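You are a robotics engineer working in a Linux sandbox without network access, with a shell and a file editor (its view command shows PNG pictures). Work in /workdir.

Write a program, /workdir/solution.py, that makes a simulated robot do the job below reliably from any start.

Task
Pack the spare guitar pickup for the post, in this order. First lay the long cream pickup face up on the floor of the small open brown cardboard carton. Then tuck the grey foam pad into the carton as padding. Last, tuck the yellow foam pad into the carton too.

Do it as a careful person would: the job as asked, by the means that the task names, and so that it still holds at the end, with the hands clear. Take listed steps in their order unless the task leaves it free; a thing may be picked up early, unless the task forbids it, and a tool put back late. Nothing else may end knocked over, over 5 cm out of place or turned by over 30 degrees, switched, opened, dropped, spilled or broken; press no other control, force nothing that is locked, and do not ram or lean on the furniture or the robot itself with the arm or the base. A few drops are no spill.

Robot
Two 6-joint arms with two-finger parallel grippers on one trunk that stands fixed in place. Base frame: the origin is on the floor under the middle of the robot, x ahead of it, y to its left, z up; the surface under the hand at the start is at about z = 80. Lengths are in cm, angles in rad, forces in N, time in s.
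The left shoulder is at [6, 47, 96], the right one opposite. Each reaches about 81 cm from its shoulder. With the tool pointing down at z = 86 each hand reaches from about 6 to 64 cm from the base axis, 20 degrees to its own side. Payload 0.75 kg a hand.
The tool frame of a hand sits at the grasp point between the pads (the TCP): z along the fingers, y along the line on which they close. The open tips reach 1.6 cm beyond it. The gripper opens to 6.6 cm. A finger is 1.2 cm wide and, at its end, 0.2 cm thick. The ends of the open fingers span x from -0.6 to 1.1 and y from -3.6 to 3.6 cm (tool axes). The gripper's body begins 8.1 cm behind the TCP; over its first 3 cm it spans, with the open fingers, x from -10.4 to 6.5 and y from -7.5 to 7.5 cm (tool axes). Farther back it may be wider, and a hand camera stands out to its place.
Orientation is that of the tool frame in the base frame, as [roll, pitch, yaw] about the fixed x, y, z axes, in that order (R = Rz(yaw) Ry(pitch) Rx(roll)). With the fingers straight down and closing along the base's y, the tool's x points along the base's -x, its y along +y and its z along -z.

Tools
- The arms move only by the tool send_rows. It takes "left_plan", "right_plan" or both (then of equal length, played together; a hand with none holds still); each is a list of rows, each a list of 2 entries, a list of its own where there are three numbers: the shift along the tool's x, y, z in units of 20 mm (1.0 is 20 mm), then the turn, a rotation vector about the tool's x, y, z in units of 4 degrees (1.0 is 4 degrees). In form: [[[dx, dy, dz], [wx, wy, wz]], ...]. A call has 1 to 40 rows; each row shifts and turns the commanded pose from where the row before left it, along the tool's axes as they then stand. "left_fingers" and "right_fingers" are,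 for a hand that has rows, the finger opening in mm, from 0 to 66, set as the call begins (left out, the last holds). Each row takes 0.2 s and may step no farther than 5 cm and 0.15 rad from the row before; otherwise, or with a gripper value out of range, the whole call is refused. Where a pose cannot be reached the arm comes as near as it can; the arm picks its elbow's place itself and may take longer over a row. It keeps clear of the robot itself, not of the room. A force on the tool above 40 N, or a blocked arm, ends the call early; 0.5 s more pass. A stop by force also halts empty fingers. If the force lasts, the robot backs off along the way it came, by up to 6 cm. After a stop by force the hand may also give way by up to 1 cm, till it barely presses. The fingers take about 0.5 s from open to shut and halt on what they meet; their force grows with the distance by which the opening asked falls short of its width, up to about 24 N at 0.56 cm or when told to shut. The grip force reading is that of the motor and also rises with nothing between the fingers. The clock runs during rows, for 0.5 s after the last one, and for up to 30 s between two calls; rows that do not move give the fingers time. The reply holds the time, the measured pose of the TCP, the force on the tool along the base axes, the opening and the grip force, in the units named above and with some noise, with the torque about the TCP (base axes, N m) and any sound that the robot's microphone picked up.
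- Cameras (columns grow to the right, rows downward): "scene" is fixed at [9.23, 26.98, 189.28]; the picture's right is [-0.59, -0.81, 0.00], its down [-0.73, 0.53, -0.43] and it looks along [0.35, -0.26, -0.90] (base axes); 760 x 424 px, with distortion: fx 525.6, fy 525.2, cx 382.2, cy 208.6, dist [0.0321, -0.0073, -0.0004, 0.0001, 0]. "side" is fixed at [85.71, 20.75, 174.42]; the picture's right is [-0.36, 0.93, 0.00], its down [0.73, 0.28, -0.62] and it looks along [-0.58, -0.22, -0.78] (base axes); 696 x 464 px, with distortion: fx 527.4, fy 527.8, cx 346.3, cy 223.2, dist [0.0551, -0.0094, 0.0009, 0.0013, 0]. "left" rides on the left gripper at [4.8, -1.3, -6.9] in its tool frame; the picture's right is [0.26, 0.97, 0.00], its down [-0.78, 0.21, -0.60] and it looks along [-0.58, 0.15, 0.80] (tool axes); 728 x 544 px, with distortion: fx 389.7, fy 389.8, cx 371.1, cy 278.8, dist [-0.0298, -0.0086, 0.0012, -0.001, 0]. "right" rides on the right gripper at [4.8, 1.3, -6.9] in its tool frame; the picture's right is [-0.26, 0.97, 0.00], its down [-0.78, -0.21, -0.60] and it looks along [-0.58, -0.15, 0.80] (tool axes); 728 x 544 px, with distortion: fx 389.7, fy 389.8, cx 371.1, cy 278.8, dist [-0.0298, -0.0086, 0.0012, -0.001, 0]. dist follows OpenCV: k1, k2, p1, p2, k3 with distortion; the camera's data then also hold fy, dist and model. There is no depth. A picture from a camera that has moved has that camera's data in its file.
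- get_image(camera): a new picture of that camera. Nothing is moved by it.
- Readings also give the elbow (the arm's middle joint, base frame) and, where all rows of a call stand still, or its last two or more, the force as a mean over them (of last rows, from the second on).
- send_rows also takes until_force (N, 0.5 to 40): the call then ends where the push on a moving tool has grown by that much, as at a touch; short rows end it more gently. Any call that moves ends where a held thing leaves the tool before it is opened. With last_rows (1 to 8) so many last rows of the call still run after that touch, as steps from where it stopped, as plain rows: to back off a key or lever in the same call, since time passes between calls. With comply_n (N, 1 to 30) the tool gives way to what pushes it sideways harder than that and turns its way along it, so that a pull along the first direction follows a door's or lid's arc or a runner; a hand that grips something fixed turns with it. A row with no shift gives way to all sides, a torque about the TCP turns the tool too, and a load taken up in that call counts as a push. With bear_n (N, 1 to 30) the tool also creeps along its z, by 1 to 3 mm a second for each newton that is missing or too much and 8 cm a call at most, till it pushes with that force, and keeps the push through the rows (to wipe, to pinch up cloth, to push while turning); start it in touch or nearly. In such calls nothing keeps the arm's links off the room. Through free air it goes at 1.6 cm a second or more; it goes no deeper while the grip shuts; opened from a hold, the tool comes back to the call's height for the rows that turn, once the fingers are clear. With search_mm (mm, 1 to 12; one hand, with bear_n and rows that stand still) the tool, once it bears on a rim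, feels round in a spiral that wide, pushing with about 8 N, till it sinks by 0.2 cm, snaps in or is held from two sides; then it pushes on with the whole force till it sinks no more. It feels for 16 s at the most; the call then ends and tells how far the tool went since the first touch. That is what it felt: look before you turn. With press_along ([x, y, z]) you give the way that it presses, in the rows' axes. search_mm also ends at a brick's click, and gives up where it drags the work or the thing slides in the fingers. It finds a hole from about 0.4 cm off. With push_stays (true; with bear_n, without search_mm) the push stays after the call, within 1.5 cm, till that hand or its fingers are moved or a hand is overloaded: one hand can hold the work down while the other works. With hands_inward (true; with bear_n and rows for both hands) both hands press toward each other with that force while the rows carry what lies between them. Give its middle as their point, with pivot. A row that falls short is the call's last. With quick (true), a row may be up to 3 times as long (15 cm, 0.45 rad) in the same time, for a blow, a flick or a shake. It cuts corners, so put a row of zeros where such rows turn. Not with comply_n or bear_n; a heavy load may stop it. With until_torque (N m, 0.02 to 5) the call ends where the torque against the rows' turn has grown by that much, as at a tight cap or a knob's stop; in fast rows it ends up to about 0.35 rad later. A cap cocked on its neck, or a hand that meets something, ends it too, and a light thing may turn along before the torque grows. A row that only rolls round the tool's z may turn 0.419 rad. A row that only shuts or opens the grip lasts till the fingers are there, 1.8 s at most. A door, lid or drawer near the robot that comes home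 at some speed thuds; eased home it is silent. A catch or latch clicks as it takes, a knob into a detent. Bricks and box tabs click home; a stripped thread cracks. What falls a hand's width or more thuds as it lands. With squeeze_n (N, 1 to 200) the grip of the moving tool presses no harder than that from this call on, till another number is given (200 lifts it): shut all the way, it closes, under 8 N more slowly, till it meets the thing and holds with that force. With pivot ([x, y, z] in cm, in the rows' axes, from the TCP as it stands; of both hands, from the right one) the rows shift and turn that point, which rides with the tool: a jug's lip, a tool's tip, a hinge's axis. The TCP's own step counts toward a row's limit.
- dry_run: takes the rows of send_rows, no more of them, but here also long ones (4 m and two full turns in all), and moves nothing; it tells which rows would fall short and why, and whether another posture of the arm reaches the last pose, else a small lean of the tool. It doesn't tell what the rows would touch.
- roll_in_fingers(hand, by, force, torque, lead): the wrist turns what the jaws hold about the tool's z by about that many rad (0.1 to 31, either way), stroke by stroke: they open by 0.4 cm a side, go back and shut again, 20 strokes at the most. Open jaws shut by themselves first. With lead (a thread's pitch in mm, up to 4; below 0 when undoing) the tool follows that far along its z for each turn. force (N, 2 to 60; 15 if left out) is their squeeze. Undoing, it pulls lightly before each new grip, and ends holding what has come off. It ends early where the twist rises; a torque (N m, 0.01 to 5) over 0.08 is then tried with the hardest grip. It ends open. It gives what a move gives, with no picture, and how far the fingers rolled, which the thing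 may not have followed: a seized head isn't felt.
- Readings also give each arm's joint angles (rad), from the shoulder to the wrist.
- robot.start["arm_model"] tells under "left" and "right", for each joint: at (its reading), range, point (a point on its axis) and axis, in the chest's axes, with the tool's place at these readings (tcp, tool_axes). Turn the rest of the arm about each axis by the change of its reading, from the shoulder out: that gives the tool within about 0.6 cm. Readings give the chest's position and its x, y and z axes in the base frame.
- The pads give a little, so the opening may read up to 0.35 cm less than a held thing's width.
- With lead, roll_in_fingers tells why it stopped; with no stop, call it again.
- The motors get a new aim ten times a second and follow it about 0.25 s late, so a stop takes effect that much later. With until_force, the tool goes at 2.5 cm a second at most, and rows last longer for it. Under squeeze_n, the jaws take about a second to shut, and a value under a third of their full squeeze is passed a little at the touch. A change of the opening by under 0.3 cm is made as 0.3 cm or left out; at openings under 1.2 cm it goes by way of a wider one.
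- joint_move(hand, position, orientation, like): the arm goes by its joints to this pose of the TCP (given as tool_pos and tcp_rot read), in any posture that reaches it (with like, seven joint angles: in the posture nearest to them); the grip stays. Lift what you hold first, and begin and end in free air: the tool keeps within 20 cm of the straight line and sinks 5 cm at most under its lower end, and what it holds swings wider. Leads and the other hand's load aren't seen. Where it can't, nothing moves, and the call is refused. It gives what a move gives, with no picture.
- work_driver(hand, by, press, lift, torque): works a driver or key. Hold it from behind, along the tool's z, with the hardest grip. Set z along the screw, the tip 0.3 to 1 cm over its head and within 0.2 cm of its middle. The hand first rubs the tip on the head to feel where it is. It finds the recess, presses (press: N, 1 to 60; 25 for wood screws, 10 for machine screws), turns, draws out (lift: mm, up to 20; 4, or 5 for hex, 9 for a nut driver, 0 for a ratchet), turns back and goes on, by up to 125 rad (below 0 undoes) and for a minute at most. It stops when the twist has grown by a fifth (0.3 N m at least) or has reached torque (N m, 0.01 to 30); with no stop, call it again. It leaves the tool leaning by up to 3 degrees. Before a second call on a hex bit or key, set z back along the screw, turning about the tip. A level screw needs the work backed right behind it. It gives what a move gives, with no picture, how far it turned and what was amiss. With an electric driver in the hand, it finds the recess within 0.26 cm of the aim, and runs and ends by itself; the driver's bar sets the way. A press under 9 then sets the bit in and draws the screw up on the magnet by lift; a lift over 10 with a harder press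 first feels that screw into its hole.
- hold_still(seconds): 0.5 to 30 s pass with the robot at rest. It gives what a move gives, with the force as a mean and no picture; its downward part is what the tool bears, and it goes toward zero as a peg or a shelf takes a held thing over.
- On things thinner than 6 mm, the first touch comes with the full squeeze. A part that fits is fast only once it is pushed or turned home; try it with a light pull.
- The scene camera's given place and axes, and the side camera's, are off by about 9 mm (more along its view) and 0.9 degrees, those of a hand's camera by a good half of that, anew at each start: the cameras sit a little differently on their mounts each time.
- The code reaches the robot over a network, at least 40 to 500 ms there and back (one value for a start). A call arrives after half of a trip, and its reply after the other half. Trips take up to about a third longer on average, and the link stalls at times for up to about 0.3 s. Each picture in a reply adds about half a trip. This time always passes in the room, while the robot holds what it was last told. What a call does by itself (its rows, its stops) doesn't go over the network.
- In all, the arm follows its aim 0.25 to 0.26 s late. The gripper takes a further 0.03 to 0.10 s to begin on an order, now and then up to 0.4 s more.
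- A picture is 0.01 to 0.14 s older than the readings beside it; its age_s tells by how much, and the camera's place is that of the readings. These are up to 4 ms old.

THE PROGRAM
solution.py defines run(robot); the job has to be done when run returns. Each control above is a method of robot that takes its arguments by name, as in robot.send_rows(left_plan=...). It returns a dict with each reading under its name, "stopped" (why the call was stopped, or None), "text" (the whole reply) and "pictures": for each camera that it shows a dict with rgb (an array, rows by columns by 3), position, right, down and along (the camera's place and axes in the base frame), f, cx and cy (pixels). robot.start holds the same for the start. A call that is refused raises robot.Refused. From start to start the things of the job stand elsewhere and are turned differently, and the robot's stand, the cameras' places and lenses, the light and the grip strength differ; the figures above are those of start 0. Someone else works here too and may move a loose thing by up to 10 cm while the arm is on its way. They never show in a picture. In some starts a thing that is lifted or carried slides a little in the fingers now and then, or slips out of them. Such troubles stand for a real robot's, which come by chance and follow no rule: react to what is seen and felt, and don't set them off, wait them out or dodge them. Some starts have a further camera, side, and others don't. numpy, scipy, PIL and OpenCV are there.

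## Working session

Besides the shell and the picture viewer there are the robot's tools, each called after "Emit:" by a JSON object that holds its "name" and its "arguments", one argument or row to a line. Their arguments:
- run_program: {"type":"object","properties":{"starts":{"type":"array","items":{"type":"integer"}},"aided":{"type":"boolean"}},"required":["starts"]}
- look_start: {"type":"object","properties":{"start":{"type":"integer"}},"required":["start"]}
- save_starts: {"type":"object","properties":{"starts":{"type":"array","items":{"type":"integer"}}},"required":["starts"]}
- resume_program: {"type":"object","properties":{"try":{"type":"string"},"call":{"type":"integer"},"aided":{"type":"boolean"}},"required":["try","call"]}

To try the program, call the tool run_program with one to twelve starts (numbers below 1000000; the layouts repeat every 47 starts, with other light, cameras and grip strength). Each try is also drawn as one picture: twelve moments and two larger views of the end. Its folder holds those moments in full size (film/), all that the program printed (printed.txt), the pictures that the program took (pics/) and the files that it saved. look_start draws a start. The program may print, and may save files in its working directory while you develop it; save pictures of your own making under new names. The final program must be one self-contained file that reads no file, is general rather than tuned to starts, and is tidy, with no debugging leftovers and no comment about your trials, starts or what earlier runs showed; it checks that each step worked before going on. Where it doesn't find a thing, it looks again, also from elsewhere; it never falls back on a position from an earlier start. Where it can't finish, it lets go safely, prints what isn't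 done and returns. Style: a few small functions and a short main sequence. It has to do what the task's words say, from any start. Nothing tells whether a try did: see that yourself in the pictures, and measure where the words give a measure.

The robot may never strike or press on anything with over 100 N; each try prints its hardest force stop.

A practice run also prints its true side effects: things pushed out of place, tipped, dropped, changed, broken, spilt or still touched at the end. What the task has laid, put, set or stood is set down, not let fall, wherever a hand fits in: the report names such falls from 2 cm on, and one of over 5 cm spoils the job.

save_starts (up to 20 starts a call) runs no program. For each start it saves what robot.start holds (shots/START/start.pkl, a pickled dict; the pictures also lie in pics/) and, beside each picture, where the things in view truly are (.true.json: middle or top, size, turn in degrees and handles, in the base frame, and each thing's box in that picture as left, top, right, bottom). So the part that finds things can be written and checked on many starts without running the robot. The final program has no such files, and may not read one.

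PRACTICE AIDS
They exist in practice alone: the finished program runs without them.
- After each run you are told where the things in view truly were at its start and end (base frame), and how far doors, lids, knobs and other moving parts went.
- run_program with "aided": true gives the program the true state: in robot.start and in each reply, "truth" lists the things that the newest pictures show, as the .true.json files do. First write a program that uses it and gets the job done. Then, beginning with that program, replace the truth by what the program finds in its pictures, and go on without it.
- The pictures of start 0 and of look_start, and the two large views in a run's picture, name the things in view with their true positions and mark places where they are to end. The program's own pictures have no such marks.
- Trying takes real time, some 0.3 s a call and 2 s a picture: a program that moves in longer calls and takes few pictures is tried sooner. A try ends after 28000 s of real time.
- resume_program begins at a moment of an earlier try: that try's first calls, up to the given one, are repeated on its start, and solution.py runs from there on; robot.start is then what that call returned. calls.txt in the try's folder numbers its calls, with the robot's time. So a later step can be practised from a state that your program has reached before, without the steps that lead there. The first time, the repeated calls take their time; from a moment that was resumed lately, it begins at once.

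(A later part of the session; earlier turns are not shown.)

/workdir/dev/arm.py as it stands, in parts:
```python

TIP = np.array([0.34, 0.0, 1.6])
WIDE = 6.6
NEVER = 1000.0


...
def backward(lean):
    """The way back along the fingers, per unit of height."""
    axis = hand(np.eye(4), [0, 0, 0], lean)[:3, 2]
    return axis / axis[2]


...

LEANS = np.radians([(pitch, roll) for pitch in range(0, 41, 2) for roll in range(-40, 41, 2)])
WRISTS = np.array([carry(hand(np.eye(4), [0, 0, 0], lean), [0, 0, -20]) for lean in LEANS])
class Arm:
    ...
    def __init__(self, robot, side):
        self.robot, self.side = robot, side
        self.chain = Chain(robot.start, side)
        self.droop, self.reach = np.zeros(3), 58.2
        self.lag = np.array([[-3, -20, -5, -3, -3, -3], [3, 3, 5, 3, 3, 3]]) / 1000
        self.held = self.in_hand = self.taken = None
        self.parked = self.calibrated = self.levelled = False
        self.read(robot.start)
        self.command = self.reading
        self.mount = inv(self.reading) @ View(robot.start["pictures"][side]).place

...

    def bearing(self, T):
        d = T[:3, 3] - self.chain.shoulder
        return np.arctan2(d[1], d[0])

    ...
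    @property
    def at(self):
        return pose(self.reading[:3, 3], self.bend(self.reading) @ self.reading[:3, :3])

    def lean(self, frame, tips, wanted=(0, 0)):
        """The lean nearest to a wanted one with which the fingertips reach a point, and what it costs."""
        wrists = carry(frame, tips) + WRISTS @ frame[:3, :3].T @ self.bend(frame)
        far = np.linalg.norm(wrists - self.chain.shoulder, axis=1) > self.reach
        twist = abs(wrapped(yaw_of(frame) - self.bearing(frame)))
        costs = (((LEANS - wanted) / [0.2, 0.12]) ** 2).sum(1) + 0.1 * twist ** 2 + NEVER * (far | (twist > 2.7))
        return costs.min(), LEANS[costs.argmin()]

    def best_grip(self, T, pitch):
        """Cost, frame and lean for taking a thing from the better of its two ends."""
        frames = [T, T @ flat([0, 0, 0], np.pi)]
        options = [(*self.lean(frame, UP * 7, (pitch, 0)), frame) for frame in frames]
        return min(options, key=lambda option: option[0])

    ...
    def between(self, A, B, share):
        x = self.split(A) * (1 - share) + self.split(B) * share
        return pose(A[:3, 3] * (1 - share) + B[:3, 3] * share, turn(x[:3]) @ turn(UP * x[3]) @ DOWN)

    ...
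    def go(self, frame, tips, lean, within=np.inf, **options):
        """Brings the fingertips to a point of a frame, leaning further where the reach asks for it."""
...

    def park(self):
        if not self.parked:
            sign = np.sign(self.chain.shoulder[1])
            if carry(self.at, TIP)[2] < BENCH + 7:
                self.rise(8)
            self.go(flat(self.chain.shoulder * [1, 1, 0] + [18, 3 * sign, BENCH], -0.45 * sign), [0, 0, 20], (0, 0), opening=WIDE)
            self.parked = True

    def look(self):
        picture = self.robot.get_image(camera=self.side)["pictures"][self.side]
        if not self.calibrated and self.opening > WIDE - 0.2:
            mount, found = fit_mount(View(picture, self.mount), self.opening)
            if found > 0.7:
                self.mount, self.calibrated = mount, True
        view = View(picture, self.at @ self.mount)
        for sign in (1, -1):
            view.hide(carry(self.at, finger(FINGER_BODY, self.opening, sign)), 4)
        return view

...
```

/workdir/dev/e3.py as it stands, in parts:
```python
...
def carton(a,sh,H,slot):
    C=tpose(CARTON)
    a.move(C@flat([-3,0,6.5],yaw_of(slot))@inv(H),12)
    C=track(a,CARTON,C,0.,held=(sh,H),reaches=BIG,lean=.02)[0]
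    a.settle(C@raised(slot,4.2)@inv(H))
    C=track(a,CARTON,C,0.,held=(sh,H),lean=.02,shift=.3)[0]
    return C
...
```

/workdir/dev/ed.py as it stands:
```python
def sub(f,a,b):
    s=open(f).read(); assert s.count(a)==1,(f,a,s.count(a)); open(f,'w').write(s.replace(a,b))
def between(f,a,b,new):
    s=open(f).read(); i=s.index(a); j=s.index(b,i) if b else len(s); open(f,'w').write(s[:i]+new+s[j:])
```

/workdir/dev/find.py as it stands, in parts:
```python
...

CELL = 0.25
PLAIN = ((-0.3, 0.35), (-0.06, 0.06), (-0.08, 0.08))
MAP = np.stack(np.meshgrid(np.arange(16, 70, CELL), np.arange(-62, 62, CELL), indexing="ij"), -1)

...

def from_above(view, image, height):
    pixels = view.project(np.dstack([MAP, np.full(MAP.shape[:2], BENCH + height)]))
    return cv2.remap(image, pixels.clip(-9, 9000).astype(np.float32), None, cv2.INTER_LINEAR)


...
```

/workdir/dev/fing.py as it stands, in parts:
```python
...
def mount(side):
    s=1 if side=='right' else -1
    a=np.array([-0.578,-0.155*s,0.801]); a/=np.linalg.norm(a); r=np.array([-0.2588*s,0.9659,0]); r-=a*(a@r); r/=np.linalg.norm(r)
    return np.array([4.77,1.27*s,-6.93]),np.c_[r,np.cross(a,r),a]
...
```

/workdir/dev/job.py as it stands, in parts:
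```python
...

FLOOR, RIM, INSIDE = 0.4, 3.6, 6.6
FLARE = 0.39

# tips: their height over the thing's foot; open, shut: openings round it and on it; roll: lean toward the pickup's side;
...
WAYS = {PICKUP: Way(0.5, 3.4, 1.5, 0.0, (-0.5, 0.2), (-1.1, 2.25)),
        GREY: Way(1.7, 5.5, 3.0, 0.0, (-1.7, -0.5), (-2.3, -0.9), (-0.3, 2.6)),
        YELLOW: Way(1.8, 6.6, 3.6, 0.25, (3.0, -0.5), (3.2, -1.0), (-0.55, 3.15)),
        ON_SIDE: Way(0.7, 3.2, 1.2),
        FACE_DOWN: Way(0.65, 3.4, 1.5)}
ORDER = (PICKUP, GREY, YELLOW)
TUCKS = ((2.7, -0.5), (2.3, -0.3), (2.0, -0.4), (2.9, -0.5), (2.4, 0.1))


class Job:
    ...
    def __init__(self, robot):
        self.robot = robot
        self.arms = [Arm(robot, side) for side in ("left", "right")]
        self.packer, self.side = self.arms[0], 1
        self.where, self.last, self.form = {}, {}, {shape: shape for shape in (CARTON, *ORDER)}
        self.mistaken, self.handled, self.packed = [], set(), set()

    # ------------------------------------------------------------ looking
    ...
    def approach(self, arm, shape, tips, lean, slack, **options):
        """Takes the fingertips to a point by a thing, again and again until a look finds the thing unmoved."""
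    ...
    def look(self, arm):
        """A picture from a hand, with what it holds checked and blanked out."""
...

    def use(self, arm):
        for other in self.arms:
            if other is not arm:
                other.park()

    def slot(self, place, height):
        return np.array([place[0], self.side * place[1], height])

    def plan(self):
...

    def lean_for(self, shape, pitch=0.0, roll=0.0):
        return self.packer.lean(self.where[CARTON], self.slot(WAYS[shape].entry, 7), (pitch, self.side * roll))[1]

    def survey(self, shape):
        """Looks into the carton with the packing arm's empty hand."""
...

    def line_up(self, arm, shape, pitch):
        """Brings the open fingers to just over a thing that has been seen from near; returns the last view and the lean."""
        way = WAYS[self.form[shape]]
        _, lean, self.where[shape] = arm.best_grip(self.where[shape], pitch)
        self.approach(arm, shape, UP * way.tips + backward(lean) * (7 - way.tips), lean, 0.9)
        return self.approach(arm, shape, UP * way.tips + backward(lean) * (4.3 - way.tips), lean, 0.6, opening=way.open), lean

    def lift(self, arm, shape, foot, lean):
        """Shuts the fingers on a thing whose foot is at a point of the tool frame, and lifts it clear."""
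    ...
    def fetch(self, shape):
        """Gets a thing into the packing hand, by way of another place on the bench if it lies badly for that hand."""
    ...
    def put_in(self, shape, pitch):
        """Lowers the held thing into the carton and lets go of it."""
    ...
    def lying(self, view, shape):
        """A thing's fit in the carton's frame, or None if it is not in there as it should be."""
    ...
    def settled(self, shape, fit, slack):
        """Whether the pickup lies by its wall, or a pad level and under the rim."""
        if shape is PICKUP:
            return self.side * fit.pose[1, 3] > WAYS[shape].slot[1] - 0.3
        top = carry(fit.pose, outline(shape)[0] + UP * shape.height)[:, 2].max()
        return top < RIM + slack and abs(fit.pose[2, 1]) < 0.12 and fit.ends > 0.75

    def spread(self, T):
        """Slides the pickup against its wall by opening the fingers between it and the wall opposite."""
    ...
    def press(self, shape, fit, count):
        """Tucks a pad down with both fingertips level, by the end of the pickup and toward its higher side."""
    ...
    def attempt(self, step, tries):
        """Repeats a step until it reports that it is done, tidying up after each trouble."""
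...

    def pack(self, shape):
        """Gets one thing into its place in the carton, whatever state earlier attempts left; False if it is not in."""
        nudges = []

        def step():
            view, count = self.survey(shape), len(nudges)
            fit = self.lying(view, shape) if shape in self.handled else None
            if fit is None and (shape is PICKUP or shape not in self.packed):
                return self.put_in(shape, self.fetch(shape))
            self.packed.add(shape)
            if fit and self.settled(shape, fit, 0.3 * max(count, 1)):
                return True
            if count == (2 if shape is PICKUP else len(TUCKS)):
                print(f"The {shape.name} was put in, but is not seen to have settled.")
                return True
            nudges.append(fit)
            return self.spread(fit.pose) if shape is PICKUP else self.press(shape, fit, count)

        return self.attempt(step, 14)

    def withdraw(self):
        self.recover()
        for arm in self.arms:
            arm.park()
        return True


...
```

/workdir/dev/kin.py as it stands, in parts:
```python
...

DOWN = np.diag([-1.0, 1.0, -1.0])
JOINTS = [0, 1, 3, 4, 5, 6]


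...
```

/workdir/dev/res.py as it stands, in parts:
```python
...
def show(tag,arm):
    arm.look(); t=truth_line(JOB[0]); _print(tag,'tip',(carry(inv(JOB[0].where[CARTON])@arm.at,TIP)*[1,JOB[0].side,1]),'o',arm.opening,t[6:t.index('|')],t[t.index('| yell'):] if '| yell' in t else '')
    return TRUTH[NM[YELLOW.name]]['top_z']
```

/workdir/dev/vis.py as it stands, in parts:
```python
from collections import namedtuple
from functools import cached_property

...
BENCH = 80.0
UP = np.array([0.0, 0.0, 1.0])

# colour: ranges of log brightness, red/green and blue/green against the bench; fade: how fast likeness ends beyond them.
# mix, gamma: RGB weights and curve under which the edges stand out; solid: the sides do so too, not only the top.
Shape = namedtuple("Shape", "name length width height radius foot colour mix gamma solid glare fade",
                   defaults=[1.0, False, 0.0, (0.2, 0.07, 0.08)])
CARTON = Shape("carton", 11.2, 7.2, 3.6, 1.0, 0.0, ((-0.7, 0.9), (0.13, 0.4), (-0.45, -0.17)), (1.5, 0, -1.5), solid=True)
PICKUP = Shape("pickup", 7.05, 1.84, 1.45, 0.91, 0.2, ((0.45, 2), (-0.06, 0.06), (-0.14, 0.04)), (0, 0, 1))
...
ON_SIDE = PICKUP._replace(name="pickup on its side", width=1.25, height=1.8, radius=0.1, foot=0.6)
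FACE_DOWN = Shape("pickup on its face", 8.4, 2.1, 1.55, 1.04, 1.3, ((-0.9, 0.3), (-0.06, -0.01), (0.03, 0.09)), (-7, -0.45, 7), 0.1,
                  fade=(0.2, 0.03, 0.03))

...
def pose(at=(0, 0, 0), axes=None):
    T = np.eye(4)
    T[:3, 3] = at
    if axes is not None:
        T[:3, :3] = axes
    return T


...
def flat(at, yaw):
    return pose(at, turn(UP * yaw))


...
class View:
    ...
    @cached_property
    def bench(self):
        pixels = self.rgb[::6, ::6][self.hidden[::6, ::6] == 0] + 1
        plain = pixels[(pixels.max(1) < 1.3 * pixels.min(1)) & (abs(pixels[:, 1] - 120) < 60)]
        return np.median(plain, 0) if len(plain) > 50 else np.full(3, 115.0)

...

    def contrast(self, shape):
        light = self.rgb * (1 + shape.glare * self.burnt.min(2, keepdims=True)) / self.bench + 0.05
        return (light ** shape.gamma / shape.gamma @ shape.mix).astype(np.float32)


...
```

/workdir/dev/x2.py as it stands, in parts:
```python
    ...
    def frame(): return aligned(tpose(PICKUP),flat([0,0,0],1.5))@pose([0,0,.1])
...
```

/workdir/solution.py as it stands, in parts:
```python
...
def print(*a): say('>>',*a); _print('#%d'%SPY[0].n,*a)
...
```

```bash
cd /workdir/dev; python3 - <<'E'
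import sys; sys.path.insert(0,'.')
from ed import *
between('job.py','    def pack(self, shape):','    def withdraw(self):','''    def pack(self, shape):
        """Gets one thing into its place in the carton, whatever state earlier attempts left; False if it is not seen there."""
        looks = []

        def step():
            view, count = self.survey(shape), len(looks)
            fit = self.lying(view, shape) if shape in self.handled else None
            askew = shape is not PICKUP and shape in self.packed and (count < 2 or any(looks[-2:]))
            if fit is None and not askew:
                self.put_in(shape, self.fetch(shape))
                return looks.clear()
            self.packed.add(shape)
            if fit and self.settled(shape, fit, 0.3 * max(count, 1)):
                return True
            if fit and count >= (2 if shape is PICKUP else len(TUCKS)):
                print(f"The {shape.name} is in the carton, but will not settle any further.")
                return True
            looks.append(fit)
            return self.spread(fit.pose) if shape is PICKUP else self.press(shape, fit, count % len(TUCKS))

        return self.attempt(step, 14)

''')
sub('vis.py','from collections import namedtuple\n','''"""Packs the guitar pickup, then the grey pad, then the yellow pad into the carton.

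The fixed cameras show roughly where things lie; a hand's camera then fits each shape's edges for the exact pose.
The pickup goes along one long wall, the grey pad beside it and the yellow pad across the free end.
Lengths are in cm, angles in rad, and poses are 4 x 4 matrices in the base frame.
"""
from collections import namedtuple
''')
E
cat > final.sh <<'E'
cd /workdir/dev; cat vis.py find.py kin.py arm.py job.py | grep -v '^ *note_\(hold\|fit\|pic\|lying\)(\|^ *q0 = self.joints$\|^ *MOVES.append' > ../solution.py
cd ..; python3 -c "import solution"; wc -l solution.py; grep -n "note_\|MOVES\|truth\|open(" solution.py; awk 'length>128 {print FILENAME":"FNR": "length}' solution.py; python3 -m pyflakes solution.py 2>/dev/null
E
sh final.sh
```

```text
970 solution.py
solution.py:28: 132
solution.py:524: 130
```

```bash
cd /workdir/dev; python3 - <<'E'
import sys; sys.path.insert(0,'.')
from ed import *
between('job.py','    def pack(self, shape):','    def withdraw(self):','''    def advance(self, shape, looks):
        """Looks into the carton and does what a thing still needs; True once it is seen to lie in its place."""
        view, count = self.survey(shape), len(looks)
        fit = self.lying(view, shape) if shape in self.handled else None
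        askew = shape is not PICKUP and shape in self.packed and (count < 2 or any(looks[-2:]))
        if fit is None and not askew:
            self.put_in(shape, self.fetch(shape))
            looks.clear()
            return False
        self.packed.add(shape)
        if fit and self.settled(shape, fit, 0.3 * max(count, 1)):
            return True
        if fit and count >= (2 if shape is PICKUP else len(TUCKS)):
            print(f"The {shape.name} is in the carton, but will not settle any further.")
            return True
        looks.append(fit)
        if shape is PICKUP:
            self.spread(fit.pose)
        else:
            self.press(shape, fit, count % len(TUCKS))
        return False

    def pack(self, shape):
        looks = []
        return self.attempt(lambda: self.advance(shape, looks), 14)

''')
sub('job.py','''FLOOR, RIM, INSIDE = 0.4, 3.6, 6.6
FLARE = 0.39
''','''FLOOR, RIM, INSIDE = 0.4, 3.6, 6.6  # the carton's floor and rim over the bench, and its inner width
FLARE = 0.39  # the angle at which a finger's back widens from its tip
''')
sub('job.py','''TUCKS = ((2.7, -0.5), (2.3, -0.3), (2.0, -0.4), (2.9, -0.5), (2.4, 0.1))
''','''TUCKS = ((2.7, -0.5), (2.3, -0.3), (2.0, -0.4), (2.9, -0.5), (2.4, 0.1))  # where the yellow pad is pressed, in turn
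''')
sub('job.py','''        self.packer, self.side = self.arms[0], 1
        self.where, self.last, self.form = {}, {}, {shape: shape for shape in (CARTON, *ORDER)}
        self.mistaken, self.handled, self.packed = [], set(), set()
''','''        self.packer, self.side = self.arms[0], 1  # the arm that fills the carton; the pickup's side of it, along its y
        self.where, self.last = {}, {}  # where each thing is taken to be, and where it was last seen from near
        self.form = {shape: shape for shape in (CARTON, *ORDER)}  # which way up each thing lies
        self.mistaken = []  # (thing, place) where a near look did not find it
        self.handled, self.packed = set(), set()
''')
sub('job.py','''    def use(self, arm):
''','''    def use(self, arm):
        """Gets the other arm out of the way."""
''')
sub('job.py','''    def slot(self, place, height):
''','''    def slot(self, place, height):
        """A point in the carton's frame, from a place along it and across toward the pickup's side."""
''')
sub('job.py','''    def lean_for(self, shape, pitch=0.0, roll=0.0):
''','''    def lean_for(self, shape, pitch=0.0, roll=0.0):
        """The lean with which the packing hand reaches a thing's place in the carton."""
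''')
sub('job.py','''    def withdraw(self):
''','''    def withdraw(self):
        """Leaves both hands empty and clear of the bench."""
''')
sub('arm.py','''TIP = np.array([0.34, 0.0, 1.6])
WIDE = 6.6
NEVER = 1000.0
''','''TIP = np.array([0.34, 0.0, 1.6])  # the point between the fingertips, in tool axes
WIDE = 6.6  # the full opening
NEVER = 1000.0  # the cost of a pose out of reach
''')
sub('arm.py','''LEANS = np.radians(''','''# The leans, as (pitch, roll), that a hand may take, and where each puts the wrist as seen from the fingertips.
LEANS = np.radians(''')
sub('arm.py','''        self.droop, self.reach = np.zeros(3), 58.2
        self.lag = np.array([[-3, -20, -5, -3, -3, -3], [3, 3, 5, 3, 3, 3]]) / 1000
        self.held = self.in_hand = self.taken = None
''','''        self.droop = np.zeros(3)  # how far the hand truly leans from its reading
        self.reach = 58.2  # the farthest that the wrist goes from the shoulder
        self.lag = np.array([[-3, -20, -5, -3, -3, -3], [3, 3, 5, 3, 3, 3]]) / 1000  # per joint, turning down and up
        self.held = self.in_hand = self.taken = None  # the thing held, its pose in the tool frame and where it came from
''')
sub('arm.py','''    def bearing(self, T):
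''','''    def bearing(self, T):
        """The direction of a place from the shoulder."""
''')
sub('arm.py','''    def at(self):
''','''    def at(self):
        """The tool's pose, corrected for droop."""
''')
sub('arm.py','''    def park(self):
''','''    def park(self):
        """Takes the open hand up and to its own side, out of the fixed cameras' way."""
''')
sub('arm.py','''    def look(self):
''','''    def look(self):
        """A picture from the hand with the fingers blanked out; open fingers first calibrate the camera's mount."""
''')
sub('arm.py','''            self.go(flat(self.chain.shoulder * [1, 1, 0] + [18, 3 * sign, BENCH], -0.45 * sign), [0, 0, 20], (0, 0), opening=WIDE)
''','''            place = flat(self.chain.shoulder * [1, 1, 0] + [18, 3 * sign, BENCH], -0.45 * sign)
            self.go(place, [0, 0, 20], (0, 0), opening=WIDE)
''')
sub('kin.py','''DOWN = np.diag([-1.0, 1.0, -1.0])
JOINTS = [0, 1, 3, 4, 5, 6]
''','''DOWN = np.diag([-1.0, 1.0, -1.0])  # the tool's axes with the fingers straight down
JOINTS = [0, 1, 3, 4, 5, 6]  # the six of the seven readings that belong to moving joints
''')
sub('find.py','''CELL = 0.25
PLAIN = ((-0.3, 0.35), (-0.06, 0.06), (-0.08, 0.08))
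MAP =''','''PLAIN = ((-0.3, 0.35), (-0.06, 0.06), (-0.08, 0.08))  # the colour of the bare bench
CELL = 0.25  # the grid of the map of the bench
MAP =''')
sub('find.py','''def from_above(view, image, height):
''','''def from_above(view, image, height):
    """An image redrawn on the map, as if all in it lay at one height over the bench."""
''')
sub('vis.py','''FACE_DOWN = Shape("pickup on its face", 8.4, 2.1, 1.55, 1.04, 1.3, ((-0.9, 0.3), (-0.06, -0.01), (0.03, 0.09)), (-7, -0.45, 7), 0.1,
                  fade=(0.2, 0.03, 0.03))''','''FACE_DOWN = Shape("pickup on its face", 8.4, 2.1, 1.55, 1.04, 1.3, ((-0.9, 0.3), (-0.06, -0.01), (0.03, 0.09)),
                  (-7, -0.45, 7), 0.1, fade=(0.2, 0.03, 0.03))''')
sub('vis.py','''# colour: ranges of log''','''# length, width, height, radius: a box with rounded corners; foot: the height at which its sides begin to show.
# colour: ranges of log''')
sub('vis.py','''# mix, gamma: RGB weights and curve under which the edges stand out; solid: the sides do so too, not only the top.
''','''# mix, gamma: RGB weights and curve under which the edges stand out; solid: the sides do so too, not only the top;
# glare: how much brighter than read a burnt-out pixel counts.
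''')
sub('vis.py','''    def bench(self):
''','''    def bench(self):
        """The colour of the grey bench, as the white balance."""
''')
sub('vis.py','''    def contrast(self, shape):
''','''    def contrast(self, shape):
        """A grey image in which a shape is brighter than what is around it."""
''')
sub('job.py','''    def line_up(self, arm, shape, pitch):
        """Brings the open fingers to just over a thing that has been seen from near; returns the last view and the lean."""
        way = WAYS[self.form[shape]]
        _, lean, self.where[shape] = arm.best_grip(self.where[shape], pitch)
        self.approach(arm, shape, UP * way.tips + backward(lean) * (7 - way.tips), lean, 0.9)
        return self.approach(arm, shape, UP * way.tips + backward(lean) * (4.3 - way.tips), lean, 0.6, opening=way.open), lean
''','''    def line_up(self, arm, shape, pitch):
        """Brings the open fingers to just over a thing that has been seen from near; returns the last view and the lean."""
        way = WAYS[self.form[shape]]
        _, lean, self.where[shape] = arm.best_grip(self.where[shape], pitch)
        high, low = (UP * way.tips + backward(lean) * (height - way.tips) for height in (7, 4.3))
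        self.approach(arm, shape, high, lean, 0.9)
        return self.approach(arm, shape, low, lean, 0.6, opening=way.open), lean
''')
sub('arm.py','"""Cost, frame and lean for taking','"""Cost, lean and frame for taking')
E
sh final.sh
```

```text
993 solution.py
```

Emit:
{"name": "run_program", "arguments": {
  "starts": [0,1,2,3,4,5,6,11,13],
  "aided": false
}}

```text
start 0: the program ran to its end; ended at 131 s after 99 calls; force stops 0; side effects: none; picture: runs/021_start0/film.png
truly, at the start (base frame, cm): cream spare pickup middle [28.8, -28.9, 80.7], turned -48.0 degrees; screw box top [47.0, -30.9, 80.4], turned 89.0 degrees; grey foam cleaning pad middle [33.0, -2.1, 81.4]; open screw carton middle [47.0, -30.9, 81.8], turned 89.0 degrees; yellow foam wax applicator middle [46.4, -43.8, 81.4]; first tuning peg middle [59.8, 33.5, 83.3], turned to 0.0 degrees (shut 0.0, open 360.0); first string post middle [62.9, 33.5, 85.7], turned to 0.0 degrees (shut 0.0, open 360.0); second tuning peg middle [59.8, 30.1, 83.3], turned to 0.0 degrees (shut 0.0, open 360.0); cork-faced neck rest middle [65.0, 45.0, 81.8], turned -90.0 degrees; third tuning peg middle [59.8, 26.7, 83.3], turned to 0.0 degrees (shut 0.0, open 360.0); fourth string post middle [67.1, 33.5, 85.7], turned to -0.0 degrees (shut 0.0, open 360.0); fourth tuning peg middle [70.2, 33.5, 83.3], turned to -0.0 degrees (shut 0.0, open 360.0); rubber stamp middle [55.0, -51.0, 83.9], turned -90.0 degrees; fifth tuning peg middle [70.2, 30.1, 83.3], turned to -0.0 degrees (shut 0.0, open 360.0); nine volt battery middle [31.5, -12.8, 80.8], turned -90.0 degrees; sixth tuning peg middle [70.2, 26.7, 83.3], turned to -0.0 degrees (shut 0.0, open 360.0)
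truly, at the end (base frame, cm): cream spare pickup middle [43.5, -32.3, 81.1], turned 95.0 degrees; screw box top [45.6, -31.0, 80.4], turned 95.0 degrees; grey foam cleaning pad middle [47.0, -33.1, 81.8]; open screw carton middle [45.6, -31.0, 81.8], turned 95.0 degrees; yellow foam wax applicator middle [46.2, -28.1, 82.0]; rubber stamp middle [55.0, -51.0, 83.9], turned -90.0 degrees; ink pad lid middle [53.5, -61.5, 81.4], turned to -0.0 degrees (shut 0.0, open 115.0); black ink pad middle [53.7, -61.5, 80.6], turned -90.0 degrees; nine volt battery middle [31.5, -12.8, 80.8], turned -90.0 degrees; first tuning peg middle [59.8, 33.5, 83.3], turned to 0.0 degrees (shut 0.0, open 360.0); second tuning peg middle [59.8, 30.1, 83.3], turned to 0.0 degrees (shut 0.0, open 360.0); first string post middle [62.9, 33.5, 85.7], turned to 0.0 degrees (shut 0.0, open 360.0)
truly, parts that move: first tuning peg turns from 0 (shut) to 360 (open) degrees: 0 at the start, 0 to 0 on the way, 0 at the end; first string post turns from 0 (shut) to 360 (open) degrees: 0 at the start, 0 to 0 on the way, 0 at the end; second tuning peg turns from 0 (shut) to 360 (open) degrees: 0 at the start, 0 to 0 on the way, 0 at the end; third tuning peg turns from 0 (shut) to 360 (open) degrees: 0 at the start, 0 to 0 on the way, 0 at the end; fourth string post turns from 0 (shut) to 360 (open) degrees: -0 at the start, -0 to -0 on the way, -0 at the end; fourth tuning peg turns from 0 (shut) to 360 (open) degrees: -0 at the start, -0 to -0 on the way, -0 at the end; fifth tuning peg turns from 0 (shut) to 360 (open) degrees: -0 at the start, -0 to -0 on the way, -0 at the end; sixth tuning peg turns from 0 (shut) to 360 (open) degrees: -0 at the start, -0 to -0 on the way, -0 at the end

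start 1: the program ran to its end; ended at 207 s after 117 calls; force stops 0; side effects: none; picture: runs/021_start1/film.png
truly, at the start (base frame, cm): cream spare pickup middle [31.8, -19.6, 80.7], turned 88.0 degrees; screw box top [42.9, -12.7, 80.4], turned 105.0 degrees; grey foam cleaning pad middle [32.3, 23.3, 81.4]; open screw carton middle [42.9, -12.7, 81.8], turned 105.0 degrees; yellow foam wax applicator middle [34.9, -29.6, 81.4]; nine volt battery middle [31.5, 5.9, 80.8], turned -90.0 degrees; white index card middle [58.0, -14.0, 80.0], turned -90.0 degrees; red test probe middle [64.5, 10.0, 80.6], turned -90.0 degrees; black test probe middle [64.5, 18.0, 80.6], turned -90.0 degrees; rubber stamp middle [55.0, -46.0, 83.9], turned -90.0 degrees; third tuning peg middle [59.8, 31.7, 83.3], turned to 0.0 degrees (shut 0.0, open 360.0); maple finish sample middle [62.0, -28.0, 80.6], turned -86.0 degrees; second tuning peg middle [59.9, 35.1, 83.3], turned to 0.0 degrees (shut 0.0, open 360.0)
truly, at the end (base frame, cm): cream spare pickup middle [40.7, -14.5, 81.1], turned 105.0 degrees; screw box top [42.6, -12.8, 80.4], turned 105.0 degrees; grey foam cleaning pad middle [44.2, -14.7, 81.8]; open screw carton middle [42.6, -12.8, 81.8], turned 105.0 degrees; yellow foam wax applicator middle [42.6, -9.6, 81.9]; ink pad lid middle [53.5, -56.5, 81.4], turned to -0.0 degrees (shut 0.0, open 115.0); rubber stamp middle [55.0, -46.0, 83.9], turned -90.0 degrees; black ink pad middle [53.7, -56.5, 80.6], turned -90.0 degrees; first tuning peg middle [59.9, 38.5, 83.3], turned to 0.0 degrees (shut 0.0, open 360.0); second tuning peg middle [59.9, 35.1, 83.3], turned to 0.0 degrees (shut 0.0, open 360.0); third tuning peg middle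 [59.8, 31.7, 83.3], turned to 0.0 degrees (shut 0.0, open 360.0); second string post middle [62.9, 35.1, 85.7], turned to 0.0 degrees (shut 0.0, open 360.0)
truly, parts that move: third tuning peg turns from 0 (shut) to 360 (open) degrees: 0 at the start, 0 to 0 on the way, 0 at the end; second tuning peg turns from 0 (shut) to 360 (open) degrees: 0 at the start, 0 to 0 on the way, 0 at the end; first tuning peg turns from 0 (shut) to 360 (open) degrees: 0 at the start, 0 to 0 on the way, 0 at the end; first string post turns from 0 (shut) to 360 (open) degrees: 0 at the start, 0 to 0 on the way, 0 at the end; ink pad lid turns from 0 (shut) to 115 (open) degrees: -0 at the start, -0 to -0 on the way, -0 at the end; control plate tone knob turns from 0 (shut) to 300 (open) degrees: 0 at the start, 0 to 0 on the way, 0 at the end; control plate volume knob turns from 0 (shut) to 300 (open) degrees: 0 at the start, 0 to 0 on the way, 0 at the end; sixth tuning peg turns from 0 (shut) to 360 (open) degrees: -0 at the start, -0 to -0 on the way, -0 at the end

start 2: the program ran to its end; ended at 146 s after 100 calls; force stops 0; side effects: none; picture: runs/021_start2/film.png
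truly, at the start (base frame, cm): cream spare pickup middle [34.2, -20.9, 80.7], turned -74.0 degrees; screw box top [44.7, -25.7, 80.4], turned -58.0 degrees; grey foam cleaning pad middle [39.8, 4.0, 81.4]; open screw carton middle [44.7, -25.7, 81.8], turned -58.0 degrees; yellow foam wax applicator middle [53.0, -39.2, 81.4]; rubber stamp middle [60.0, -51.0, 83.9], turned -90.0 degrees; first tuning peg middle [64.8, 33.5, 83.3], turned to 0.0 degrees (shut 0.0, open 360.0); first string post middle [67.9, 33.5, 85.7], turned to 0.0 degrees (shut 0.0, open 360.0); ink pad lid middle [58.5, -61.5, 81.4], turned to -0.0 degrees (shut 0.0, open 115.0); second tuning peg middle [64.8, 30.1, 83.3], turned to 0.0 degrees (shut 0.0, open 360.0); black ink pad middle [58.7, -61.5, 80.6], turned -90.0 degrees; cork-faced neck rest middle [70.0, 45.0, 81.8], turned -90.0 degrees; third tuning peg middle [64.8, 26.7, 83.3], turned to 0.0 degrees (shut 0.0, open 360.0); fourth string post middle [72.1, 33.5, 85.7], turned to -0.0 degrees (shut 0.0, open 360.0); maple finish sample middle [67.0, -33.0, 80.6], turned -86.0 degrees; fifth string post middle [72.1, 30.1, 85.7], turned to -0.0 degrees (shut 0.0, open 360.0)
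truly, at the end (base frame, cm): cream spare pickup middle [41.9, -25.5, 81.1], turned 119.0 degrees; screw box top [44.4, -25.4, 80.4], turned -61.0 degrees; grey foam cleaning pad middle [44.1, -23.0, 81.8]; open screw carton middle [44.4, -25.4, 81.8], turned -61.0 degrees; yellow foam wax applicator middle [46.8, -27.8, 81.8]; rubber stamp middle [60.0, -51.0, 83.9], turned -90.0 degrees; ink pad lid middle [58.5, -61.5, 81.4], turned to -0.0 degrees (shut 0.0, open 115.0); black ink pad middle [58.7, -61.5, 80.6], turned -90.0 degrees
truly, parts that move: first tuning peg turns from 0 (shut) to 360 (open) degrees: 0 at the start, 0 to 0 on the way, 0 at the end; first string post turns from 0 (shut) to 360 (open) degrees: 0 at the start, 0 to 0 on the way, 0 at the end; ink pad lid turns from 0 (shut) to 115 (open) degrees: -0 at the start, -0 to -0 on the way, -0 at the end; second tuning peg turns from 0 (shut) to 360 (open) degrees: 0 at the start, 0 to 0 on the way, 0 at the end; third tuning peg turns from 0 (shut) to 360 (open) degrees: 0 at the start, 0 to 0 on the way, 0 at the end; fourth string post turns from 0 (shut) to 360 (open) degrees: -0 at the start, -0 to -0 on the way, -0 at the end; fifth string post turns from 0 (shut) to 360 (open) degrees: -0 at the start, -0 to -0 on the way, -0 at the end; control plate tone knob turns from 0 (shut) to 300 (open) degrees: 0 at the start, 0 to 0 on the way, 0 at the end

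start 3: the program ran to its end; ended at 189 s after 125 calls; force stops 0; side effects: none; picture: runs/021_start3/film.png
truly, at the start (base frame, cm): cream spare pickup middle [33.4, -20.1, 80.7], turned -93.0 degrees; screw box top [42.7, -5.7, 80.4], turned -33.0 degrees; grey foam cleaning pad middle [48.8, 20.8, 81.4]; open screw carton middle [42.7, -5.7, 81.8], turned -33.0 degrees; yellow foam wax applicator middle [44.4, -19.2, 81.4]; nine volt battery middle [29.6, 6.8, 80.8], turned -90.0 degrees; white index card middle [63.0, -19.0, 80.0], turned -90.0 degrees; third tuning peg middle [64.8, 26.7, 83.3], turned to 0.0 degrees (shut 0.0, open 360.0); maple finish sample middle [67.0, -33.0, 80.6], turned -86.0 degrees; third string post middle [67.9, 26.7, 85.7], turned to 0.0 degrees (shut 0.0, open 360.0); second tuning peg middle [64.8, 30.1, 83.3], turned to 0.0 degrees (shut 0.0, open 360.0); black test probe middle [69.5, 13.0, 80.6], turned -90.0 degrees; red test probe middle [69.5, 5.0, 80.6], turned -90.0 degrees; second string post middle [67.9, 30.1, 85.7], turned to 0.0 degrees (shut 0.0, open 360.0); first tuning peg middle [64.8, 33.5, 83.3], turned to 0.0 degrees (shut 0.0, open 360.0); rubber stamp middle [60.0, -51.0, 83.9], turned -90.0 degrees
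truly, at the end (base frame, cm): cream spare pickup middle [40.2, -6.9, 81.1], turned 141.0 degrees; screw box top [42.3, -5.7, 80.4], turned -38.0 degrees; grey foam cleaning pad middle [41.5, -3.6, 81.8]; open screw carton middle [42.3, -5.7, 81.8], turned -38.0 degrees; yellow foam wax applicator middle [45.3, -7.1, 81.8]; rubber stamp middle [60.0, -51.0, 83.9], turned -90.0 degrees; ink pad lid middle [58.5, -61.5, 81.4], turned to -0.0 degrees (shut 0.0, open 115.0); black ink pad middle [58.7, -61.5, 80.6], turned -90.0 degrees
truly, parts that move: third tuning peg turns from 0 (shut) to 360 (open) degrees: 0 at the start, 0 to 0 on the way, 0 at the end; third string post turns from 0 (shut) to 360 (open) degrees: 0 at the start, 0 to 0 on the way, 0 at the end; second tuning peg turns from 0 (shut) to 360 (open) degrees: 0 at the start, 0 to 0 on the way, 0 at the end; second string post turns from 0 (shut) to 360 (open) degrees: 0 at the start, 0 to 0 on the way, 0 at the end; first tuning peg turns from 0 (shut) to 360 (open) degrees: 0 at the start, 0 to 0 on the way, 0 at the end; ink pad lid turns from 0 (shut) to 115 (open) degrees: -0 at the start, -0 to -0 on the way, -0 at the end; sixth string post turns from 0 (shut) to 360 (open) degrees: -0 at the start, -0 to -0 on the way, -0 at the end; first string post turns from 0 (shut) to 360 (open) degrees: 0 at the start, 0 to 0 on the way, 0 at the end

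start 4: the program ran to its end; ended at 186 s after 135 calls; force stops 0; side effects: none; picture: runs/021_start4/film.png
truly, at the start (base frame, cm): cream spare pickup middle [30.5, -1.5, 80.7], turned -141.0 degrees; screw box top [47.9, 15.5, 80.4], turned -65.0 degrees; grey foam cleaning pad middle [30.4, 26.8, 81.4]; open screw carton middle [47.9, 15.5, 81.8], turned -65.0 degrees; yellow foam wax applicator middle [46.7, -13.9, 81.4]; nine volt battery middle [31.5, 15.9, 80.8], turned -90.0 degrees; white index card middle [58.0, -14.0, 80.0], turned -90.0 degrees; maple finish sample middle [62.0, -28.0, 80.6], turned -86.0 degrees; red test probe middle [64.5, 10.0, 80.6], turned -90.0 degrees; third tuning peg middle [59.8, 31.7, 83.3], turned to 0.0 degrees (shut 0.0, open 360.0); third string post middle [62.9, 31.7, 85.7], turned to 0.0 degrees (shut 0.0, open 360.0)
truly, at the end (base frame, cm): cream spare pickup middle [44.7, 15.3, 81.1], turned -66.0 degrees; screw box top [47.3, 15.3, 80.4], turned -65.0 degrees; grey foam cleaning pad middle [47.0, 17.6, 81.8]; open screw carton middle [47.3, 15.3, 81.8], turned -65.0 degrees; yellow foam wax applicator middle [49.3, 12.8, 82.0]; ink pad lid middle [53.5, -56.5, 81.4], turned to -0.0 degrees (shut 0.0, open 115.0); rubber stamp middle [55.0, -46.0, 83.9], turned -90.0 degrees; black ink pad middle [53.7, -56.5, 80.6], turned -90.0 degrees; nine volt battery middle [31.5, 15.9, 80.8], turned -90.0 degrees; first tuning peg middle [59.8, 38.5, 83.3], turned to 0.0 degrees (shut 0.0, open 360.0); second tuning peg middle [59.8, 35.1, 83.3], turned to 0.0 degrees (shut 0.0, open 360.0); third tuning peg middle [59.8, 31.7, 83.3], turned to 0.0 degrees (shut 0.0, open 360.0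); second string post middle [62.9, 35.1, 85.7], turned to 0.0 degrees (shut 0.0, open 360.0)
truly, parts that move: third tuning peg turns from 0 (shut) to 360 (open) degrees: 0 at the start, 0 to 0 on the way, 0 at the end; third string post turns from 0 (shut) to 360 (open) degrees: 0 at the start, 0 to 0 on the way, 0 at the end; first tuning peg turns from 0 (shut) to 360 (open) degrees: 0 at the start, 0 to 0 on the way, 0 at the end; second tuning peg turns from 0 (shut) to 360 (open) degrees: 0 at the start, 0 to 0 on the way, 0 at the end; first string post turns from 0 (shut) to 360 (open) degrees: 0 at the start, 0 to 0 on the way, 0 at the end; second string post turns from 0 (shut) to 360 (open) degrees: 0 at the start, 0 to 0 on the way, 0 at the end; ink pad lid turns from 0 (shut) to 115 (open) degrees: -0 at the start, -0 to -0 on the way, -0 at the end; sixth string post turns from 0 (shut) to 360 (open) degrees: -0 at the start, -0 to -0 on the way, -0 at the end
Trying again: the left arm stopped: stopped in row 3 (left hand): the held thing left the tool; the commanded pose is now the measured one

start 5: the program ran to its end; ended at 146 s after 109 calls; force stops 0; side effects: spare pickup was dropped, not set down; picture: runs/021_start5/film.png
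truly, at the start (base frame, cm): cream spare pickup middle [25.7, -11.5, 80.7], turned -61.0 degrees; screw box top [41.5, -1.7, 80.4], turned 62.0 degrees; grey foam cleaning pad middle [39.0, 11.0, 81.4]; open screw carton middle [41.5, -1.7, 81.8], turned 62.0 degrees; yellow foam wax applicator middle [35.9, -15.5, 81.4]; nine volt battery middle [31.5, 9.2, 80.8], turned -90.0 degrees; white index card middle [58.0, 1.0, 80.0], turned -90.0 degrees; red test probe middle [64.5, 25.0, 80.6], turned -90.0 degrees; rubber stamp middle [55.0, -31.0, 83.9], turned -90.0 degrees; black test probe middle [64.5, 33.0, 80.6], turned -90.0 degrees; maple finish sample middle [62.0, -13.0, 80.6], turned -86.0 degrees
truly, at the end (base frame, cm): cream spare pickup middle [39.1, -0.8, 81.1], turned -115.0 degrees; screw box top [41.3, -1.5, 80.4], turned 65.0 degrees; grey foam cleaning pad middle [41.3, -3.7, 81.8]; open screw carton middle [41.3, -1.5, 81.8], turned 65.0 degrees; yellow foam wax applicator middle [43.5, 1.1, 81.9]; ink pad lid middle [53.5, -41.5, 81.4], turned to -0.0 degrees (shut 0.0, open 115.0); black ink pad middle [53.7, -41.5, 80.6], turned -90.0 degrees; third tuning peg middle [59.9, 46.7, 83.3], turned to 0.0 degrees (shut 0.0, open 360.0); rubber stamp middle [55.0, -31.0, 83.9], turned -90.0 degrees; mahogany offcut middle [63.0, -54.0, 82.2], turned -90.0 degrees
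truly, parts that move: third tuning peg turns from 0 (shut) to 360 (open) degrees: 0 at the start, 0 to 0 on the way, 0 at the end; first tuning peg turns from 0 (shut) to 360 (open) degrees: 0 at the start, 0 to 0 on the way, 0 at the end; ink pad lid turns from 0 (shut) to 115 (open) degrees: -0 at the start, -0 to -0 on the way, -0 at the end; control plate tone knob turns from 0 (shut) to 300 (open) degrees: 0 at the start, 0 to 0 on the way, 0 at the end; second tuning peg turns from 0 (shut) to 360 (open) degrees: 0 at the start, 0 to 0 on the way, 0 at the end; second string post turns from 0 (shut) to 360 (open) degrees: 0 at the start, 0 to 0 on the way, 0 at the end; third string post turns from 0 (shut) to 360 (open) degrees: 0 at the start, 0 to 0 on the way, 0 at the end; first string post turns from 0 (shut) to 360 (open) degrees: 0 at the start, 0 to 0 on the way, 0 at the end
Trying again: the right arm stopped: stopped in row 10 (right hand): the held thing left the tool; the commanded pose is now the measured one

start 6: the program ran to its end; ended at 289 s after 159 calls; force stops 0; side effects: none; picture: runs/021_start6/film.png
truly, at the start (base frame, cm): cream spare pickup middle [40.4, -10.0, 80.7], turned -86.0 degrees; screw box top [51.1, 13.2, 80.4], turned 44.0 degrees; grey foam cleaning pad middle [47.9, 29.7, 81.4]; open screw carton middle [51.1, 13.2, 81.8], turned 44.0 degrees; yellow foam wax applicator middle [48.0, -11.6, 81.4]; nine volt battery middle [36.5, 18.9, 80.8], turned -90.0 degrees; third tuning peg middle [64.8, 26.7, 83.3], turned to 0.0 degrees (shut 0.0, open 360.0); second tuning peg middle [64.8, 30.1, 83.3], turned to 0.0 degrees (shut 0.0, open 360.0); third string post middle [67.9, 26.7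, 85.7], turned to 0.0 degrees (shut 0.0, open 360.0); first tuning peg middle [64.8, 33.5, 83.3], turned to 0.0 degrees (shut 0.0, open 360.0); second string post middle [67.9, 30.1, 85.7], turned to 0.0 degrees (shut 0.0, open 360.0); first string post middle [67.9, 33.5, 85.7], turned to 0.0 degrees (shut 0.0, open 360.0); sixth string post middle [72.1, 26.7, 85.7], turned to -0.0 degrees (shut 0.0, open 360.0); black test probe middle [69.5, 13.0, 80.6], turned -90.0 degrees; fifth string post middle [72.1, 30.1, 85.7], turned to -0.0 degrees (shut 0.0, open 360.0); fourth string post middle [72.1, 33.5, 85.7], turned to -0.0 degrees (shut 0.0, open 360.0)
truly, at the end (base frame, cm): cream spare pickup middle [48.6, 14.0, 81.1], turned 45.0 degrees; screw box top [50.9, 13.2, 80.4], turned 45.0 degrees; grey foam cleaning pad middle [50.0, 11.1, 81.8]; open screw carton middle [50.9, 13.2, 81.8], turned 45.0 degrees; yellow foam wax applicator middle [53.7, 14.8, 82.2]; nine volt battery middle [36.5, 18.9, 80.8], turned -90.0 degrees; rubber stamp middle [60.0, -51.0, 83.9], turned -90.0 degrees; ink pad lid middle [58.5, -61.5, 81.4], turned to -0.0 degrees (shut 0.0, open 115.0); black ink pad middle [58.7, -61.5, 80.6], turned -90.0 degrees
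truly, parts that move: third tuning peg turns from 0 (shut) to 360 (open) degrees: 0 at the start, 0 to 0 on the way, 0 at the end; second tuning peg turns from 0 (shut) to 360 (open) degrees: 0 at the start, 0 to 0 on the way, 0 at the end; third string post turns from 0 (shut) to 360 (open) degrees: 0 at the start, 0 to 0 on the way, 0 at the end; first tuning peg turns from 0 (shut) to 360 (open) degrees: 0 at the start, 0 to 0 on the way, 0 at the end; second string post turns from 0 (shut) to 360 (open) degrees: 0 at the start, 0 to 0 on the way, 0 at the end; first string post turns from 0 (shut) to 360 (open) degrees: 0 at the start, 0 to 0 on the way, 0 at the end; sixth string post turns from 0 (shut) to 360 (open) degrees: -0 at the start, -0 to -0 on the way, -0 at the end; fifth string post turns from 0 (shut) to 360 (open) degrees: -0 at the start, -0 to -0 on the way, -0 at the end
Trying again: the left arm stopped: stopped in row 2 (left hand): the held thing left the tool; the commanded pose is now the measured one

start 11: the program ran to its end; ended at 156 s after 101 calls; force stops 0; side effects: none; picture: runs/021_start11/film.png
truly, at the start (base frame, cm): cream spare pickup middle [34.3, -38.8, 80.7], turned 117.0 degrees; screw box top [48.2, -10.4, 80.4], turned -62.0 degrees; grey foam cleaning pad middle [36.7, 0.6, 81.4]; open screw carton middle [48.2, -10.4, 81.8], turned -62.0 degrees; yellow foam wax applicator middle [44.1, -40.4, 81.4]; first tuning peg middle [59.8, 28.5, 83.3], turned to 0.0 degrees (shut 0.0, open 360.0); cork-faced neck rest middle [65.0, 40.0, 81.8], turned -90.0 degrees; second tuning peg middle [59.8, 25.1, 83.3], turned to 0.0 degrees (shut 0.0, open 360.0); third tuning peg middle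 [59.8, 21.7, 83.3], turned to 0.0 degrees (shut 0.0, open 360.0); rubber stamp middle [55.0, -56.0, 83.9], turned -90.0 degrees; maple finish sample middle [62.0, -38.0, 80.6], turned -86.0 degrees; sixth tuning peg middle [70.2, 21.7, 83.3], turned to -0.0 degrees (shut 0.0, open 360.0); white index card middle [58.0, -24.0, 80.0], turned -90.0 degrees
truly, at the end (base frame, cm): cream spare pickup middle [47.0, -12.4, 81.1], turned -63.0 degrees; screw box top [48.5, -10.4, 80.4], turned -62.0 degrees; grey foam cleaning pad middle [50.3, -11.9, 81.8]; open screw carton middle [48.5, -10.4, 81.8], turned -62.0 degrees; yellow foam wax applicator middle [47.8, -7.2, 82.0]; rubber stamp middle [55.0, -56.0, 83.9], turned -90.0 degrees; ink pad lid middle [53.5, -66.5, 81.4], turned to -0.0 degrees (shut 0.0, open 115.0); black ink pad middle [53.7, -66.5, 80.6], turned -90.0 degrees; maple finish sample middle [62.0, -38.0, 80.6], turned -86.0 degrees
truly, parts that move: first tuning peg turns from 0 (shut) to 360 (open) degrees: 0 at the start, 0 to 0 on the way, 0 at the end; second tuning peg turns from 0 (shut) to 360 (open) degrees: 0 at the start, 0 to 0 on the way, 0 at the end; third tuning peg turns from 0 (shut) to 360 (open) degrees: 0 at the start, 0 to 0 on the way, 0 at the end; sixth tuning peg turns from 0 (shut) to 360 (open) degrees: -0 at the start, -0 to -0 on the way, -0 at the end; ink pad lid turns from 0 (shut) to 115 (open) degrees: -0 at the start, -0 to -0 on the way, -0 at the end; control plate tone knob turns from 0 (shut) to 300 (open) degrees: 0 at the start, 0 to 0 on the way, 0 at the end; control plate volume knob turns from 0 (shut) to 300 (open) degrees: 0 at the start, 0 to 0 on the way, 0 at the end; third string post turns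 from 0 (shut) to 360 (open) degrees: 0 at the start, 0 to 0 on the way, 0 at the end

start 13: the program ran to its end; ended at 199 s after 132 calls; force stops 0; side effects: none; picture: runs/021_start13/film.png
truly, at the start (base frame, cm): cream spare pickup middle [35.5, -29.2, 80.7], turned 130.0 degrees; screw box top [45.7, -1.3, 80.4], turned 65.0 degrees; grey foam cleaning pad middle [47.9, 16.4, 81.4]; open screw carton middle [45.7, -1.3, 81.8], turned 65.0 degrees; yellow foam wax applicator middle [38.9, -20.2, 81.4]; nine volt battery middle [31.5, -0.8, 80.8], turned -90.0 degrees; third tuning peg middle [59.8, 26.7, 83.3], turned to 0.0 degrees (shut 0.0, open 360.0); third string post middle [62.9, 26.7, 85.7], turned to 0.0 degrees (shut 0.0, open 360.0); second tuning peg middle [59.8, 30.1, 83.3], turned to 0.0 degrees (shut 0.0, open 360.0); black test probe middle [64.5, 13.0, 80.6], turned -90.0 degrees; red test probe middle [64.5, 5.0, 80.6], turned -90.0 degrees; white index card middle [58.0, -19.0, 80.0], turned -90.0 degrees; second string post middle [62.9, 30.1, 85.7], turned to 0.0 degrees (shut 0.0, open 360.0); first tuning peg middle [59.8, 33.5, 83.3], turned to 0.0 degrees (shut 0.0, open 360.0); sixth string post middle [67.1, 26.7, 85.7], turned to -0.0 degrees (shut 0.0, open 360.0); first string post middle [62.9, 33.5, 85.7], turned to 0.0 degrees (shut 0.0, open 360.0)
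truly, at the end (base frame, cm): cream spare pickup middle [42.9, -1.4, 81.1], turned -114.0 degrees; screw box top [45.3, -1.5, 80.4], turned 67.0 degrees; grey foam cleaning pad middle [45.4, -3.9, 81.8]; open screw carton middle [45.3, -1.5, 81.8], turned 67.0 degrees; yellow foam wax applicator middle [47.3, 0.9, 82.0]; rubber stamp middle [55.0, -51.0, 83.9], turned -90.0 degrees; ink pad lid middle [53.5, -61.5, 81.4], turned to -0.0 degrees (shut 0.0, open 115.0); black ink pad middle [53.7, -61.5, 80.6], turned -90.0 degrees
truly, parts that move: third tuning peg turns from 0 (shut) to 360 (open) degrees: 0 at the start, 0 to 0 on the way, 0 at the end; third string post turns from 0 (shut) to 360 (open) degrees: 0 at the start, 0 to 0 on the way, 0 at the end; second tuning peg turns from 0 (shut) to 360 (open) degrees: 0 at the start, 0 to 0 on the way, 0 at the end; second string post turns from 0 (shut) to 360 (open) degrees: 0 at the start, 0 to 0 on the way, 0 at the end; first tuning peg turns from 0 (shut) to 360 (open) degrees: 0 at the start, 0 to 0 on the way, 0 at the end; sixth string post turns from 0 (shut) to 360 (open) degrees: -0 at the start, -0 to -0 on the way, -0 at the end; first string post turns from 0 (shut) to 360 (open) degrees: 0 at the start, 0 to 0 on the way, 0 at the end; ink pad lid turns from 0 (shut) to 115 (open) degrees: -0 at the start, -0 to -0 on the way, -0 at the end
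Trying again: the pickup is not where it was
```

```bash
cd /workdir/runs; cut -c1-170 021_start5/calls.txt | sed -n 1,45p; ls 021_start5/pics | grep png | head -40 | tr '\n' ' '
```

```text
1 3.6 s send_rows
2 6.5 s send_rows
3 6.6 s get_image
4 6.7 s get_image
5 12.3 s send_rows
6 12.4 s get_image
7 15.6 s send_rows
8 15.6 s get_image
9 17.5 s send_rows
10 17.5 s get_image
11 18.9 s send_rows
12 19.0 s get_image
13 20.6 s send_rows
14 20.7 s get_image
15 22.1 s send_rows
16 24.1 s send_rows
17 24.1 s get_image
18 27.4 s send_rows
19 28.9 s send_rows
20 30.5 s send_rows
21 30.5 s get_image
22 33.1 s send_rows
23 34.6 s send_rows
24 35.8 s send_rows
25 36.8 s send_rows
26 38.1 s send_rows
27 39.5 s send_rows
28 40.9 s send_rows
29 43.0 s send_rows
30 44.8 s send_rows
31 44.8 s get_image
32 46.1 s send_rows
33 46.2 s get_image
34 50.6 s send_rows
35 50.6 s get_image
36 50.7 s get_image
37 54.7 s send_rows
38 54.7 s get_image
39 57.0 s send_rows
40 57.0 s get_image
41 58.5 s send_rows
42 58.5 s get_image
43 59.9 s send_rows
44 60.0 s get_image
45 61.6 s send_rows
000_left.png 000_right.png 000_scene.png 000_side.png 004_scene.png 005_side.png 008_right.png 010_right.png 013_right.png 015_right.png 017_right.png 021_right.png 026_right.png 038_right.png 041_right.png 043_scene.png 044_side.png 046_left.png 049_left.png 051_left.png 053_left.png 057_left.png 067_right.png 070_right.png 072_right.png 074_right.png 078_right.png 080_right.png 082_right.png 092_right.png 094_right.png 096_right.png 099_right.png 101_right.png 103_right.png 107_right.png 109_right.png 111_right.png 121_right.png 128_right.png 
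```

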